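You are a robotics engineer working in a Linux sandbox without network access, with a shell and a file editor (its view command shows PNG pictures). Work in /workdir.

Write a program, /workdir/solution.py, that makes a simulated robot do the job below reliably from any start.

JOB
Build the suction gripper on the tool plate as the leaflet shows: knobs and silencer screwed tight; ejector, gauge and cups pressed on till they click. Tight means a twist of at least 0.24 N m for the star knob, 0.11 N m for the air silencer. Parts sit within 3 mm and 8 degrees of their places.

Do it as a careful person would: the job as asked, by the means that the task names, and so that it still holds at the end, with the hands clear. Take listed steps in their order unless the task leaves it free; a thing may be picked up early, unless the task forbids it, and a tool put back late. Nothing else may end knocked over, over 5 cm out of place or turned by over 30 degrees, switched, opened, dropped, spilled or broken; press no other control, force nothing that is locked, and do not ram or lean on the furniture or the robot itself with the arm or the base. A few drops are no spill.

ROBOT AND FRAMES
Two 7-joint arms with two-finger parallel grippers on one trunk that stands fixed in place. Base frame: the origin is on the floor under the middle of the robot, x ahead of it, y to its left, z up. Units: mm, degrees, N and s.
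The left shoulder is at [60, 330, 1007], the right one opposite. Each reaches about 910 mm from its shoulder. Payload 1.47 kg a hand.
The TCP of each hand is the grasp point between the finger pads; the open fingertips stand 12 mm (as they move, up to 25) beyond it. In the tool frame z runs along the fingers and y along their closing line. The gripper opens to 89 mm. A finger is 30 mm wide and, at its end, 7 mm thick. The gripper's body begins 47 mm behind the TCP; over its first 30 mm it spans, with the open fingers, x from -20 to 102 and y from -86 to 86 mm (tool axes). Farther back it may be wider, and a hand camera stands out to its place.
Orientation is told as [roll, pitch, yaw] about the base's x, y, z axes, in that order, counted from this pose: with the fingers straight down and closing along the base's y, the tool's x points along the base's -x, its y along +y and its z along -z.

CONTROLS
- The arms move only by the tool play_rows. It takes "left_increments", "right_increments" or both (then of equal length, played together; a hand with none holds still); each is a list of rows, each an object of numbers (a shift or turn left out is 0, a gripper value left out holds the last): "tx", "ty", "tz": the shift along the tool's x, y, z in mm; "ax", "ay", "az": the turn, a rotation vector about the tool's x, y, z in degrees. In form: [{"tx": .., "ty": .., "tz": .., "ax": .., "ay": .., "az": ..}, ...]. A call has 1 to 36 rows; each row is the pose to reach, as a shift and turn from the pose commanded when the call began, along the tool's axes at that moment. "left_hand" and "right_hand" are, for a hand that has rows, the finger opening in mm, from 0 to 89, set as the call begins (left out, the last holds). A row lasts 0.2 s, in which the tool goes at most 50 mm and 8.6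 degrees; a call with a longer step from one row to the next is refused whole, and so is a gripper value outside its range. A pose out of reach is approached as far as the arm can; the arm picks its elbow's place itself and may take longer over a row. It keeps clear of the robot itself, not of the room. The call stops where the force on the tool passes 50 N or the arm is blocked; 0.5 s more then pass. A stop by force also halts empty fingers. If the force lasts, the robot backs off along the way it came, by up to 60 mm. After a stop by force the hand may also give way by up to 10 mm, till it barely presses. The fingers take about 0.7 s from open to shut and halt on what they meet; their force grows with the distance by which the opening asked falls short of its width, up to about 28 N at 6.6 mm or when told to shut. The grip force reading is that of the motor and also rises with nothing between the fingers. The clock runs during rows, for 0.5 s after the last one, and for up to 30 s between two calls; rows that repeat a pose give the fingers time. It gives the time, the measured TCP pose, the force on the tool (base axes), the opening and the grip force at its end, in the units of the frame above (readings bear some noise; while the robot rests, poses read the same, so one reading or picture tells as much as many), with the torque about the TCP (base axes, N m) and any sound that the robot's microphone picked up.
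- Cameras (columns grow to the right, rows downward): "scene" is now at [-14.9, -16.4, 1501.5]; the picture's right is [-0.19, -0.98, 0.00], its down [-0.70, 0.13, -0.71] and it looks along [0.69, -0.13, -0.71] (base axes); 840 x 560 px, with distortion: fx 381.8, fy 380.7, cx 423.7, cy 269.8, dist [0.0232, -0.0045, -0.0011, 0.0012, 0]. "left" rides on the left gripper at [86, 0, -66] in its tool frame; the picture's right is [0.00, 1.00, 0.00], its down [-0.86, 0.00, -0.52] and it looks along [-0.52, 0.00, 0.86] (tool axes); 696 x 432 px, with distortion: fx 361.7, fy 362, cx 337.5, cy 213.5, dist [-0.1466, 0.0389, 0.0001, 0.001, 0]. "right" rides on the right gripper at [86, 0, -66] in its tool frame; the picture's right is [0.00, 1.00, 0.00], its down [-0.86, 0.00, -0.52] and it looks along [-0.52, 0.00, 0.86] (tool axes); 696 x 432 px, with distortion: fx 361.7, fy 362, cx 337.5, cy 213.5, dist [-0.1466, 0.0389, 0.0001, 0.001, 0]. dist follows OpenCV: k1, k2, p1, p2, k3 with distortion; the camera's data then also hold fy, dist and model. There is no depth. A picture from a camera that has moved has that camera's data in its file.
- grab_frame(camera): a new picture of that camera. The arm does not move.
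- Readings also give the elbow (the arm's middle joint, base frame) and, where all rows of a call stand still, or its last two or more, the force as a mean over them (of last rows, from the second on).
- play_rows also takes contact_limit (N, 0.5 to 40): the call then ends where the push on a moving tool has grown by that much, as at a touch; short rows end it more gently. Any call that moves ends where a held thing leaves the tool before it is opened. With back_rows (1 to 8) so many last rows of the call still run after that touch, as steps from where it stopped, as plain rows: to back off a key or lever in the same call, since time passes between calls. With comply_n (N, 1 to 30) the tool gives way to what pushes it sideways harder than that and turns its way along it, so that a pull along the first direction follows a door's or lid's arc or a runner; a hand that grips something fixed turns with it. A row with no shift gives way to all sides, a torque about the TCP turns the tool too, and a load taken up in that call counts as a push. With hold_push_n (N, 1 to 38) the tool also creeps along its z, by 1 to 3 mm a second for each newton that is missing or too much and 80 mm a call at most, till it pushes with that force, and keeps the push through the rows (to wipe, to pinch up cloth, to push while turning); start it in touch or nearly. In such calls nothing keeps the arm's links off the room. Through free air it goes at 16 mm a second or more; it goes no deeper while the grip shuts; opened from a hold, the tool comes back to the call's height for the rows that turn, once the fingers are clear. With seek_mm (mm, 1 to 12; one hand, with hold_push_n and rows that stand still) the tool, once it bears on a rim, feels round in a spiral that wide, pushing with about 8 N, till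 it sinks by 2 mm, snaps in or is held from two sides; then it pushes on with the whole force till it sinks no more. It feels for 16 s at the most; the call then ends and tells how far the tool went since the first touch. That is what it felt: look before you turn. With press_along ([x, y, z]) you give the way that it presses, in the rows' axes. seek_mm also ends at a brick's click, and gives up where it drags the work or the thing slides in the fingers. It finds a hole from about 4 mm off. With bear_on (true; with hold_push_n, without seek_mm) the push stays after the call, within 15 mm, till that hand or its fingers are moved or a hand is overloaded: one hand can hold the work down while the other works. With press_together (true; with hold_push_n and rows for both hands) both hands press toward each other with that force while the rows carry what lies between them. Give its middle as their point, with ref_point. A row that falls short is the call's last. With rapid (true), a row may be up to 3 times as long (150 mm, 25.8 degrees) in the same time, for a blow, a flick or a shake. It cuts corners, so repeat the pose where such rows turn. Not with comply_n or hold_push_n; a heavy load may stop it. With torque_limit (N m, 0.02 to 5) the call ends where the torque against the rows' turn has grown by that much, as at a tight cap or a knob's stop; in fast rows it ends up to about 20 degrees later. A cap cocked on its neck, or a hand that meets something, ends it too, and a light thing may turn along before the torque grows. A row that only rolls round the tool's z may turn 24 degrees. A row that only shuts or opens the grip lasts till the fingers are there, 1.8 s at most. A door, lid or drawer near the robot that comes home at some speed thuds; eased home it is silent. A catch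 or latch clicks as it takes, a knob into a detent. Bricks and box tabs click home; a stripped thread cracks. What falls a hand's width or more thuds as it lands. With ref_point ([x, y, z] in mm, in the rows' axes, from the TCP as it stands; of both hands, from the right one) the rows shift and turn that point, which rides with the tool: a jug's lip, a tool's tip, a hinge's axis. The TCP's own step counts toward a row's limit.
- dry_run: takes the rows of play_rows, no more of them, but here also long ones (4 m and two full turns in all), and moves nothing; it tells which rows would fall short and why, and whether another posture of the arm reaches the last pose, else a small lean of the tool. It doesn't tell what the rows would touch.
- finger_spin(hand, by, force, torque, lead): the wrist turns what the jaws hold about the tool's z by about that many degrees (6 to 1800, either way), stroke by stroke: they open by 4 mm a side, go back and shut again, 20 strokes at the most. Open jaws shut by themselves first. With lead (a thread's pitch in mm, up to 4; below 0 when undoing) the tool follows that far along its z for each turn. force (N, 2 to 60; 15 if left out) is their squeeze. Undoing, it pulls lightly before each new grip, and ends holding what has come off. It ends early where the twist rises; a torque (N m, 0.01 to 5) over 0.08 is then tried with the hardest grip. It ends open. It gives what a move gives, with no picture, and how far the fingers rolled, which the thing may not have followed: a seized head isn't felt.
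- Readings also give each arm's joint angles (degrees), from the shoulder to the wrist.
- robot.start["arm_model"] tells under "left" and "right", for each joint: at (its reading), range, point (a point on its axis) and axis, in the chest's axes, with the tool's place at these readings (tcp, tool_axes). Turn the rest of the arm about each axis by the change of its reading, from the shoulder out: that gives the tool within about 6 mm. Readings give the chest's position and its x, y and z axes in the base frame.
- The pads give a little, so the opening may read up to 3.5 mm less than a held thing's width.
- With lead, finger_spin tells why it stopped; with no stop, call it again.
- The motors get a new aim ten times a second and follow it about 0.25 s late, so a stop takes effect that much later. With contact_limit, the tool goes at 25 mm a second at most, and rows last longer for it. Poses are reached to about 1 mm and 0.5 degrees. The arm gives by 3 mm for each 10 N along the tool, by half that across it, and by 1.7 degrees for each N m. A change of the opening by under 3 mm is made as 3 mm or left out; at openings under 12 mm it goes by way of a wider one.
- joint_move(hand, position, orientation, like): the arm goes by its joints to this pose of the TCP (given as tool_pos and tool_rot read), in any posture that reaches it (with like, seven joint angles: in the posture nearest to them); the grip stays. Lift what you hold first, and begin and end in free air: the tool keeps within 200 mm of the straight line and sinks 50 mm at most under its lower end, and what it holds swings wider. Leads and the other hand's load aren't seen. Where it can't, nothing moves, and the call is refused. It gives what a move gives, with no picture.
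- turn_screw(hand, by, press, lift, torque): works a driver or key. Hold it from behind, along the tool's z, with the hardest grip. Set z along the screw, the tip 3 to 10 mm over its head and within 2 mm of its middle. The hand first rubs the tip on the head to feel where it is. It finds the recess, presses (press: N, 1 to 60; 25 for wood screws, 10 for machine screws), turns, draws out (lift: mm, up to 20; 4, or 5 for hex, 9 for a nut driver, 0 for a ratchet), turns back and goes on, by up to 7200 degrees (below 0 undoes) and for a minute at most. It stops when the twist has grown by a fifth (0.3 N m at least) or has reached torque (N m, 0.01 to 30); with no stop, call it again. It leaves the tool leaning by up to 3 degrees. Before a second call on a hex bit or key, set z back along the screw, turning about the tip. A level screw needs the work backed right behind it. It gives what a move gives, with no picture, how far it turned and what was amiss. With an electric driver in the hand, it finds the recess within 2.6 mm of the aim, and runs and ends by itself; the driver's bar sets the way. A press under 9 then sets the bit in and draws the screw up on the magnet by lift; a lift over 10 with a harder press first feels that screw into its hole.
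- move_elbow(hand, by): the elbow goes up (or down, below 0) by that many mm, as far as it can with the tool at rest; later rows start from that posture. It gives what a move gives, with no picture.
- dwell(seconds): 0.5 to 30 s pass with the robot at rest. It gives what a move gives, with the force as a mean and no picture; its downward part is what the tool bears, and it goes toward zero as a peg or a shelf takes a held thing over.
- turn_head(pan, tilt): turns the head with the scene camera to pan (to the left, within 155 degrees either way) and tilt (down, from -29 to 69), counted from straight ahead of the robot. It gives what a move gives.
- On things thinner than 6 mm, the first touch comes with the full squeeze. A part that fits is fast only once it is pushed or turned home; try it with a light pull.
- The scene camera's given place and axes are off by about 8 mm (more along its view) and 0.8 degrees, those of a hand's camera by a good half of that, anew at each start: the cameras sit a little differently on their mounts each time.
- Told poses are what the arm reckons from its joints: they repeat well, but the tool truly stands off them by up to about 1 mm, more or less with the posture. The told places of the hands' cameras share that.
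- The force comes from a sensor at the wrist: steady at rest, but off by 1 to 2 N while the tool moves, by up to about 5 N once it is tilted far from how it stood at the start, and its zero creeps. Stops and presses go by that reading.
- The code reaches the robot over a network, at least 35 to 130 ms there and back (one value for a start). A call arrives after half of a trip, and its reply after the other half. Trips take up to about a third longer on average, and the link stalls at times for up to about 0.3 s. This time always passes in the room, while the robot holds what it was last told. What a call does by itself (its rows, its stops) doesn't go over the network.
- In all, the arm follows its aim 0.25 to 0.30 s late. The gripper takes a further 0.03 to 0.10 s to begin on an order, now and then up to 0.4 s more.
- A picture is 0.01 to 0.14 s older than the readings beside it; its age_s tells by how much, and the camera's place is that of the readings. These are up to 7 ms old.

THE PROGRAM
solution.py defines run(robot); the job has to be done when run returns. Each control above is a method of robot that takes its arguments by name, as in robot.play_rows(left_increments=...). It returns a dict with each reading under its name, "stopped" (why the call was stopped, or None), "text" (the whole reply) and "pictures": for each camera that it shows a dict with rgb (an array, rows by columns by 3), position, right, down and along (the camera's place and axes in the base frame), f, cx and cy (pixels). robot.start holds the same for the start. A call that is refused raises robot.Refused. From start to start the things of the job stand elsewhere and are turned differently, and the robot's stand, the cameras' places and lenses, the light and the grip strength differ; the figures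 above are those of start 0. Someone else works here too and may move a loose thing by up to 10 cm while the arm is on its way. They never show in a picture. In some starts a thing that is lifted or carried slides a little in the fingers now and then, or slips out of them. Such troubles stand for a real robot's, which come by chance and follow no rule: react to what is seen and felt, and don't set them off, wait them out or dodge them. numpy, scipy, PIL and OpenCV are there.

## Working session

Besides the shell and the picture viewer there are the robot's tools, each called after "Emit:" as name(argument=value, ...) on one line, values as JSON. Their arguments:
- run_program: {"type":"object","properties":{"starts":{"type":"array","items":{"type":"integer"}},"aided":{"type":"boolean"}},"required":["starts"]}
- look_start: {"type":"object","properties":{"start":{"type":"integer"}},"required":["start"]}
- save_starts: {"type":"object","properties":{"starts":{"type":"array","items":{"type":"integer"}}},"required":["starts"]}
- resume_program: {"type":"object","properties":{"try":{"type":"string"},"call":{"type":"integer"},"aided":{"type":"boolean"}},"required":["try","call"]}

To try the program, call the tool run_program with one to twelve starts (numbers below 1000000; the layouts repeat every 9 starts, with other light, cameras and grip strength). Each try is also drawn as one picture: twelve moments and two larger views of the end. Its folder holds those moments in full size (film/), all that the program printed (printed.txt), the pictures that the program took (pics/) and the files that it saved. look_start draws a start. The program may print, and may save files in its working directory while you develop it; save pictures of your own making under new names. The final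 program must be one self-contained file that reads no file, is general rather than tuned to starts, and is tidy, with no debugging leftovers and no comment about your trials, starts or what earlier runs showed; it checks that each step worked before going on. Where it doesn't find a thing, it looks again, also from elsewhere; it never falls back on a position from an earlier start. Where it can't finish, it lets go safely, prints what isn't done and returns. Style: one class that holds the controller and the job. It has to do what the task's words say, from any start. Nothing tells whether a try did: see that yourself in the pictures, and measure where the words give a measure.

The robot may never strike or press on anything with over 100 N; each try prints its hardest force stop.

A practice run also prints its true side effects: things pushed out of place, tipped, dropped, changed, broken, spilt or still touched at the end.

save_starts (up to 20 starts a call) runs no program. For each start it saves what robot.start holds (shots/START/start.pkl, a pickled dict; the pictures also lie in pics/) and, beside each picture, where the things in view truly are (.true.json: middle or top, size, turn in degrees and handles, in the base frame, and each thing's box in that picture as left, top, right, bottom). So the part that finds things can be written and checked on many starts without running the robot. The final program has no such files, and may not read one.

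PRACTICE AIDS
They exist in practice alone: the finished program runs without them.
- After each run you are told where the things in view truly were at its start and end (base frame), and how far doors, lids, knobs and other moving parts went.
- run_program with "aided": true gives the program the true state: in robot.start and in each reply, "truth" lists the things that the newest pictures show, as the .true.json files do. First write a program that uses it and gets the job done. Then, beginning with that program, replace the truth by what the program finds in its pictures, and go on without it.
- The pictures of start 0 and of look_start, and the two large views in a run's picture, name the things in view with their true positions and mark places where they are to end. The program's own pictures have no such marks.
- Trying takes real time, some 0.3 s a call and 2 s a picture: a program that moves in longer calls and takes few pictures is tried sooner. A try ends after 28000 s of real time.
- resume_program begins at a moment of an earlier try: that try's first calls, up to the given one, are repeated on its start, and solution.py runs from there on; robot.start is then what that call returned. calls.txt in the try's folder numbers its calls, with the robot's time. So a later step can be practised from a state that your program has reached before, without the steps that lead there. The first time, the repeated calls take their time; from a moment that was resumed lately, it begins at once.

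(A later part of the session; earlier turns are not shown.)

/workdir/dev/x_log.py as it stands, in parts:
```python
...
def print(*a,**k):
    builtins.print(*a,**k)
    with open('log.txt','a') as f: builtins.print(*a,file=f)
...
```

View /workdir/pics/m.png

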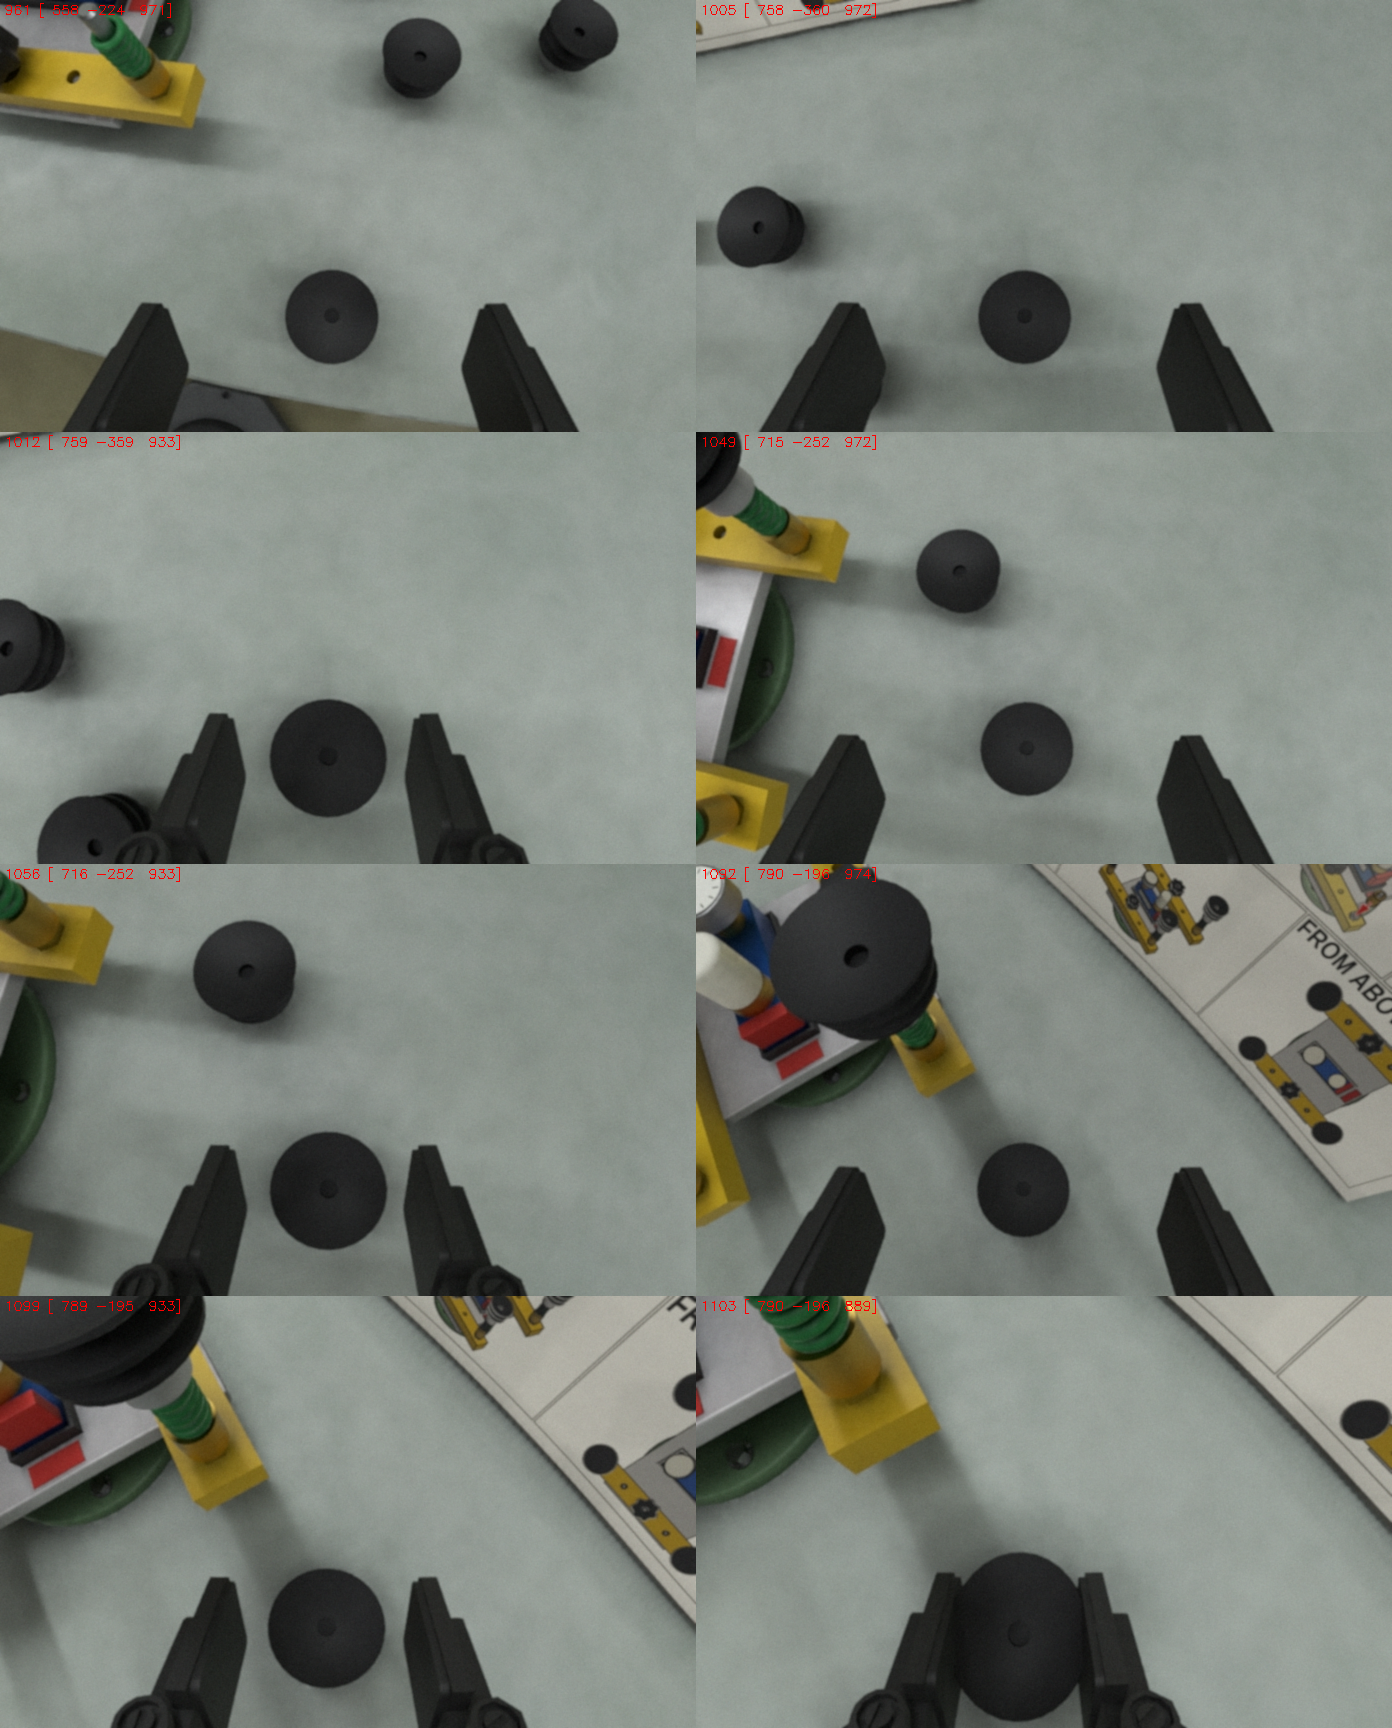

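```bash
cd /workdir; cat > dev/gv.py <<'EOF'
import sys,cv2,numpy as np,glob,json,os
d='/workdir/runs/'+sys.argv[1]
fs=sorted(glob.glob(d+'/pics/*t.json'),key=lambda f:int(os.path.basename(f).split('_')[0]))
for f in fs:
    j=json.load(open(f)); R=np.array([j['right'],j['down'],j['along']]); P=np.array(j['position'])
    K=np.array([[j['f'],0,j['cx']],[0,j['fy'],j['cy']],[0,0,1]])
    X=(np.array([[710,9,837]],float)-P)@R.T
    if X[0,2]<30: continue
    c=cv2.projectPoints(X.reshape(-1,1,3),np.zeros(3),np.zeros(3),K,np.array(j['dist'],float))[0][0,0]
    if 30<c[0]<666 and 25<c[1]<400: print(os.path.basename(f),np.round(P),np.round(c),round(X[0,2]))
EOF
python3 dev/gv.py 062_start175; sed -n 1590,1871p solution.py
```

```text
000_right.json [ 340. -183. 1104.] [494. 361.] 420
005_left.json [ 687.   96. 1091.] [443. 141.] 253
007_left.json [673. -19. 988.] [273. 152.] 153
010_left.json [ 703.  -13. 1012.] [315. 346.] 165
012_left.json [680. -47. 991.] [190. 104.] 147
015_left.json [ 675.  -20. 1013.] [253. 293.] 173
020_right.json [ 688.  -97. 1093.] [213. 135.] 256
022_right.json [ 689.   53. 1093.] [407. 207.] 256
027_right.json [ 689. -247. 1092.] [47. 77.] 256
029_right.json [ 798. -148. 1093.] [105. 252.] 257
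032_right.json [ 559.   53. 1093.] [465.  43.] 255
034_right.json [666. -17. 990.] [278. 137.] 155
037_right.json [ 696.  -23. 1014.] [353. 233.] 180
039_right.json [673.  11. 993.] [380.  31.] 141
042_right.json [ 667.  -15. 1014.] [331. 238.] 184
044_right.json [ 688.  -46. 1035.] [288. 147.] 201
061_left.json [ 795.  260. 1088.] [663. 336.] 247
064_left.json [ 686.  260. 1088.] [663. 195.] 250
068_left.json [ 575.  260. 1087.] [656.  57.] 254
170_left.json [639. -72. 961.] [155. 387.] 131
187_left.json [ 572.  -15. 1061.] [193.  72.] 227
190_left.json [ 674.   61. 1000.] [406.  86.] 162
197_right.json [ 675. -101. 1000.] [159.  45.] 162
216_left.json [ 712.  -15. 1060.] [303. 247.] 223
234_left.json [638. -71. 962.] [155. 384.] 132
248_left.json [ 573.  -15. 1060.] [191.  71.] 226
484_left.json [668. -16. 969.] [288. 118.] 135
618_left.json [736. -41. 986.] [211. 284.] 147
710_left.json [740.   3. 982.] [336. 309.] 143
800_right.json [ 796. -112. 1020.] [ 71. 340.] 175
825_right.json [ 655.   87. 1020.] [524. 281.] 179
849_right.json [ 657. -112. 1018.] [170. 102.] 193
898_right.json [ 798. -114. 1020.] [ 79. 389.] 171
924_right.json [ 656.   86. 1021.] [516. 253.] 183
949_right.json [ 656. -111. 1020.] [171. 104.] 195
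1019_right.json [ 798. -112. 1031.] [ 83. 339.] 186
1063_right.json [ 655.   89. 1030.] [514. 287.] 190
1106_right.json [ 647. -116. 1031.] [180. 129.] 213

    # ---------------------------------------------------------------- joining

    def rise(self, place, grips):
        """How high the load stands over its place; grips tells its pose in each hand that holds it."""
        return float(np.mean([chain(self.tool(hand), grip)[0][2] for hand, grip in grips.items()]) - place[0][2])

    def lower(self, part, place, grips):
        """Lowers the load till it touches or is a little past its place; returns how high it then stands."""
        shift = -(self.rise(place, grips) + 3) * UP
        step, limit = (0.6, 4.5) if part.name == "silencer" else (3, 6)    # a knock can spring the ejector under it
        self.play({hand: self.line(self.aim[hand], shifted(self.aim[hand], shift), step) for hand in grips},
                  contact_limit=limit)
        return self.rise(place, grips)

    def engage(self, part, place, grips):
        """Lowers the load, trying again a little aside where it lands on a rim.

        It has found its way when it sinks past the rim, or is guided to the same point from two sides.
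        """
        starts, landings, depth = dict(self.aim), [], part.rim - part.entry
        for offset in SEARCH:
            if landings:
                rise = max(5 + self.tool()[0][2] - starts[self.hand][0][2], 0)
                poses = {hand: shifted(starts[hand], offset + rise * UP) for hand in grips}
                self.play({hand: [at_height(self.aim[hand], pose[0][2]), pose, pose] for hand, pose in poses.items()})
            sunk = part.rim - part.seat - self.lower(part, place, grips)
            guided = depth < 6 and any(apart(self.tool(), old) < 0.8 for old in landings)
            if guided or sunk > min(2, 0.45 * depth):
                return
            landings.append(self.tool())
        raise Trouble(f"the {part.name} did not find its way in")

    def slide_home(self, part, place, grips):
        """Lowers a loose-fitting load all the way, wiggling it under a light push wherever it catches."""
        rise = self.rise(place, grips)
        for attempt in range(1, 7):
            if rise < 1.8:
                return
            starts, moves = dict(self.aim), []
            for phase in np.linspace(0, 6 * np.pi, 31):
                radius, rock = 0.5 + phase * (0.04 + 0.01 * attempt), 0.4 * (attempt - 1)
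                swing = 0 if part.round else 0.5 + 0.25 * attempt
                rotation = turn([rock * np.sin(2 * phase / 3), rock * np.sin(phase / 3), swing * np.sin(phase / 3)])
                shift = radius * np.cos(phase), radius * np.sin(phase), -5
                moves.append((place[0] - rotation @ place[0] + shift, rotation))
            self.play({hand: [chain(move, start) for move in moves] + [shifted(start, -5 * UP)] * 2
                       for hand, start in starts.items()})
            before, rise = rise, self.rise(place, grips)
            if before - rise < 1.5:
                self.play({hand: [start] * 2 for hand, start in starts.items()})
                if rise < (part.height - part.low if part.round else 8):
                    return    # it is home, having slid down in the fingers
            else:
                rise = self.lower(part, place, grips)
        raise Trouble(f"the {part.name} did not slide home")

    def push(self, force, zero):
        """One step toward pushing straight down with a force, and with none sideways."""
        error = self.force() - zero - force * UP
        self.go(shifted(self.here, np.clip(error * (0.15, 0.15, 0.7), -4, 4)), rest=2)
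        return self.force()[2] - zero[2]

    def press_home(self, part, place, grips, zero):
        """Presses harder and harder till the load clicks; with no click it has to be home and bear a light pull."""
        force = 5.0
        for _ in range(20):
            if self.clicked or force > 35 or self.rise(place, grips) < -6:
                break
            force = self.push(force + 5, zero)
        for _ in range(10):
            if np.linalg.norm(self.force() - zero) < 2.5:
                break
            self.push(0, zero)
        fast = self.clicked or [self.push(-6, zero) for _ in range(3)][-1] < -4.5
        if not fast or self.rise(place, grips) > 8:
            raise Trouble(f"the {part.name} did not click home")

    def screw_home(self, part, place, unloaded):
        """Turns the held part on its stud, stroke by stroke, till it is tight.

        The twist that the sensor reads drifts as the hand turns; an empty stroke measures by how much.
        """
        thread, tilt = THREADS[part.name], self.tilts_for(self.hand, part.name, place)[0]
        place = at_height(chain(self.tool(), self.load.grip), place[0][2])
        axis, start = place[0], self.grip_pose(part.name, place, self.first_heading(place), tilt)

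        def arc(pose, first, last, rows=10):
            return [about(pose, axis, angle) for angle in np.linspace(first, last, rows + 1)[1:]]

        def idle_twist(goal):
            """Swings the open fingers round the part; returns the twist that the sensor then reads."""
            angle = wrap(heading_of(self.here) - heading_of(start))
            swing = self.line(self.here, about(start, axis, angle)) + arc(start, angle, goal)
            self.play({self.hand: [self.here] * 2 + swing}, part.width + 10)
            return self.twist(axis)

        for _ in range(3):
            self.push(5, unloaded)
            if self.play({self.hand: arc(self.here, 0, -STROKE / 3, 4)}, torque_limit=2 * thread.snug):
                break
        self.load, self.clue, slow, firm = None, axis, 0, 0
        angles = np.linspace(-STROKE, 0, 6)
        drift = np.poly1d(np.polyfit(angles, [idle_twist(angle) for angle in angles], 2) * (1, 1, 0))
        for _ in range(thread.strokes + 15):
            self.strokes += 1
            zero = idle_twist(0)
            self.set_gap(0)
            if self.gap() < part.width - 4:
                raise Trouble(f"the {part.name} is no longer on its stud")
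            if not slow:
                rows = 30 if self.strokes >= thread.strokes - 1 else 10
                if self.play({self.hand: arc(start, 0, -STROKE, rows)}, torque_limit=thread.snug):
                    slow, firm = 2, 0
                continue
            slow -= 1
            for angle in np.arange(thread.step, STROKE, thread.step):
                self.go(about(start, axis, -angle))
                firm += self.twist(axis) - zero - drift(-angle) >= thread.firm
                if firm >= 4:
                    if self.strokes < 0.7 * thread.strokes:
                        raise Trouble(f"the {part.name} jammed before it was home")
                    return
        raise Trouble(f"the {part.name} did not come tight")

    def regain(self, part, place):
        """Takes hold of a part that sits loose at its place; returns that place, or None if it isn't there."""
        self.use("left" if self.tilts_for("left", part.name, place) and place[0][1] > self.plate[0][1] - 60
                 else "right")
        tilt = self.tilts_for(self.hand, part.name, place)[0]
        grip = chain(inverse(self.grip_pose(part.name, place, 0 if part.round else yaw_of(place), tilt)), place)
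        place = self.plan_place(part.name, grip, place)
        pose = shifted(place, (part.entry - part.seat) * UP)
        self.travel(shifted(chain(pose, inverse(grip)), 45 * UP), gap=part.width + PLAY + 4)
        if not self.grasp(part.name, pose, part.width, UP, True):
            return None
        self.load.home = None
        return place

    def put_on(self, name, spot):
        """Fetches a part and fixes it at a spot on the plate."""
        part, place, self.clicked = PARTS[name], chain(self.plate, spot), False
        lost_there = self.missing()[name] and self.clue is not None and apart(upright(self.clue), place) < 40
        place = self.regain(part, place) if lost_there else None
        zero = self.force()
        if place is None:
            self.fetch(name, chain(self.plate, spot))
            place = self.bring(chain(self.plate, spot))
            zero, self.clicked, self.strokes = self.force(), False, 0
            self.engage(part, place, {self.hand: self.load.grip})
        if name in THREADS:
            self.screw_home(part, place, zero)
        elif part.entry > part.seat:
            self.press_home(part, place, {self.hand: self.load.grip}, zero)
        else:
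            self.slide_home(part, place, {self.hand: self.load.grip})
        self.fitted.append((name, spot))
        self.let_go()

    def press_again(self):
        """Presses the push fit home again that is nearest to where one was heard to spring open."""
        name, place = min((fit for fit in self.assembly() if fit[0] in ("ejector", "gauge", "cup")),
                          key=lambda fit: apart(fit[1], self.sprung))
        self.sprung, self.clicked = None, False
        place = self.regain(PARTS[name], place)
        if place is None:
            raise Impasse(f"the {name} has sprung off")
        self.press_home(PARTS[name], place, {self.hand: self.load.grip}, self.force())
        self.let_go()

    def pass_over(self, start, goal):
        """Takes the arm by its rods with both hands, lifts it and sets it on a set of pins."""
        grips = {}
        try:
            for hand, side in SIDE.items():
                self.hand = hand
                arm = chain(self.plate, start)
                rod = max((chain(arm, upright([x, 0, 30])) for x in (-ROD_X, ROD_X)), key=lambda rod: side * rod[0][1])
                rotation = lean(-25 * side, 30)
                offset = -turn(-25 * side * UP) @ [4, 0, 0] - rotation @ [-15, 0, fingertip(8)]
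                self.travel((rod[0] + offset + 55 * UP, rotation), gap=30)
                self.settle((self.measure(self.look(), rod)[0] + offset, rotation))
                grips[hand] = chain(inverse(self.tool()), arm)
            self.play({hand: [self.aim[hand]] * 2 for hand in SIDE}, 0)
            for pose in (at_height(start, 47), at_height(goal, 47), at_height(goal, STUD_TOP + 6)):
                ends = {hand: chain(chain(self.plates[hand], pose), inverse(grips[hand])) for hand in SIDE}
                if min(self.gap(hand) for hand in SIDE) < 4 or self.play(
                        {hand: self.line(self.aim[hand], end, 12) + [end] * 2 for hand, end in ends.items()}):
                    raise Trouble("the arm was not held by both hands")
            self.engage(PARTS["arm"], chain(self.plate, goal), grips)
            self.fitted[-1] = ("arm", goal)
            self.slide_home(PARTS["arm"], chain(self.plate, goal), grips)
        finally:
            self.play({hand: [self.aim[hand]] * 2 for hand in SIDE}, 30)
            self.play({hand: self.line(self.aim[hand], shifted(self.aim[hand], 90 * UP)) for hand in SIDE})
            self.use("left")

    def put_arm(self, spot):
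        """One hand puts an arm on the near pins; both hands take it on to the far ones, or seat it if it hangs."""
        if len(self.fitted) == self.done:
            self.put_on("arm", STEPS[2][1])
        for _ in range(3):
            pose = self.locate_arm()
            if pose is spot:
                return
            self.pass_over(pose, spot)
        raise Trouble("the arm is not seated")

    # ---------------------------------------------------------------- the job

    def prepare(self):
        """Measures the plate with both cameras, which then agree on its height, and looks over the bench."""
        sightings, misfits = {}, {}
        for self.hand in SIDE:
            self.swing_to_rest()
        for hand in ("left", "right"):
            self.use(hand)
            sightings[hand], misfits[hand] = self.find_plate()
        height = np.average([self.plates[hand][0][2] for hand in SIDE], weights=[misfits[hand] ** -2 for hand in SIDE])
        for hand in ("right", "left"):
            self.use(hand)
            self.calibrate(sightings[hand], height)
            for lookout in NEAR_LOOKOUTS:
                self.survey(lookout)

    def recover(self):
        """Gets the hand free after a step has gone wrong; a part that comes away with it goes back where it was."""
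        if self.load and self.load.home and not self.feel(15 * UP, limit=8):
            try:
                self.set_down(self.load.home, self.load.way)
            except Trouble as trouble:
                print(f"Trouble: {trouble}.")
                self.put_down(UP, self.here[0][2] - self.bench)
        else:
            self.let_go()

    def do_step(self, name, spot):
        begun, wound_up = False, False
        for attempt in range(8):
            try:
                if attempt:
                    self.recover()
                if wound_up:
                    self.unwind()
                if not begun:
                    self.make_room()
                    begun = True
                if len(self.fitted) == self.done or name == "arm":
                    self.put_arm(spot) if name == "arm" else self.put_on(name, spot)
                return
            except Trouble as trouble:
                print(f"Trouble: {trouble}.")
                self.tumbled.add(name)
                wound_up = isinstance(trouble, OutOfReach) and not wound_up
        raise Impasse(f"the {name} could not be put on")

    def build(self):
        for name, spot in STEPS[self.done:]:
            self.do_step(name, spot)
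            self.done += 1
            if self.sprung:
                self.press_again()

    def work(self):
        """Does the job, or as much of it as can be done, and leaves both hands clear."""
        try:
            self.prepare()
            self.build()
            print("The suction gripper is built.")
        except (Impasse, Trouble) as trouble:
            left = Counter(name for name, _ in STEPS[self.done:])
            print(f"Stopped: {trouble}. Not put on:", ", ".join(f"{count} x {name}" for name, count in left.items()))
        try:
            if self.done < len(STEPS):
                self.recover()
            self.park()
        except Trouble as trouble:
            print(f"The hand is not back at rest: {trouble}.")


def run(robot):
    GripperBuilder(robot).work()
```

```bash
cd /workdir; cat > dev/gv2.py <<'EOF'
import sys,cv2,numpy as np,glob,json,os
d='/workdir/runs/'+sys.argv[1]; ims=[]
for n in sys.argv[2].split():
    f=glob.glob(d+f'/pics/{int(n):03d}_*.json')[0]
    j=json.load(open(f)); R=np.array([j['right'],j['down'],j['along']]); P=np.array(j['position'])
    K=np.array([[j['f'],0,j['cx']],[0,j['fy'],j['cy']],[0,0,1]])
    def pr(X): return cv2.projectPoints(((np.array(X,float)-P)@R.T).reshape(-1,1,3),np.zeros(3),np.zeros(3),K,np.array(j['dist'],float))[0][:,0]
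    im=cv2.imread(f[:-5]+'.png'); c=pr([[710,-10,825]])[0]
    x0=int(np.clip(c[0]-130,0,696-260)); y0=int(np.clip(c[1]-90,0,432-180)); s=2.6
    cr=cv2.resize(im[y0:y0+180,x0:x0+260],None,fx=s,fy=s,interpolation=cv2.INTER_CUBIC)
    a=np.linspace(0,2*np.pi,40)
    def dr(X,col):
        p=(pr(X)-[x0,y0]+.5)*s; cv2.polylines(cr,[np.round(p*8).astype(np.int32)],True,col,1,cv2.LINE_AA,3)
    dr(np.c_[710+16.8*np.cos(a),9+16.8*np.sin(a),837+0*a],(255,0,255))
    dr(np.c_[710+11.8*np.cos(a),-45+11.8*np.sin(a),850+0*a],(255,0,255))
    dr([[696,25,811],[724,25,811],[724,-65,811],[696,-65,811]],(0,255,0))
    cv2.putText(cr,n,(4,14),0,0.5,(0,0,255),1); ims.append(cr)
while len(ims)%2: ims.append(ims[0]*0)
cv2.imwrite('/workdir/pics/m.png',np.vstack([np.hstack(ims[i:i+2]) for i in range(0,len(ims),2)]))
EOF
python3 dev/gv2.py 062_start175 "710 825 849 924 1063 1106"
```

```text
(no output)
```

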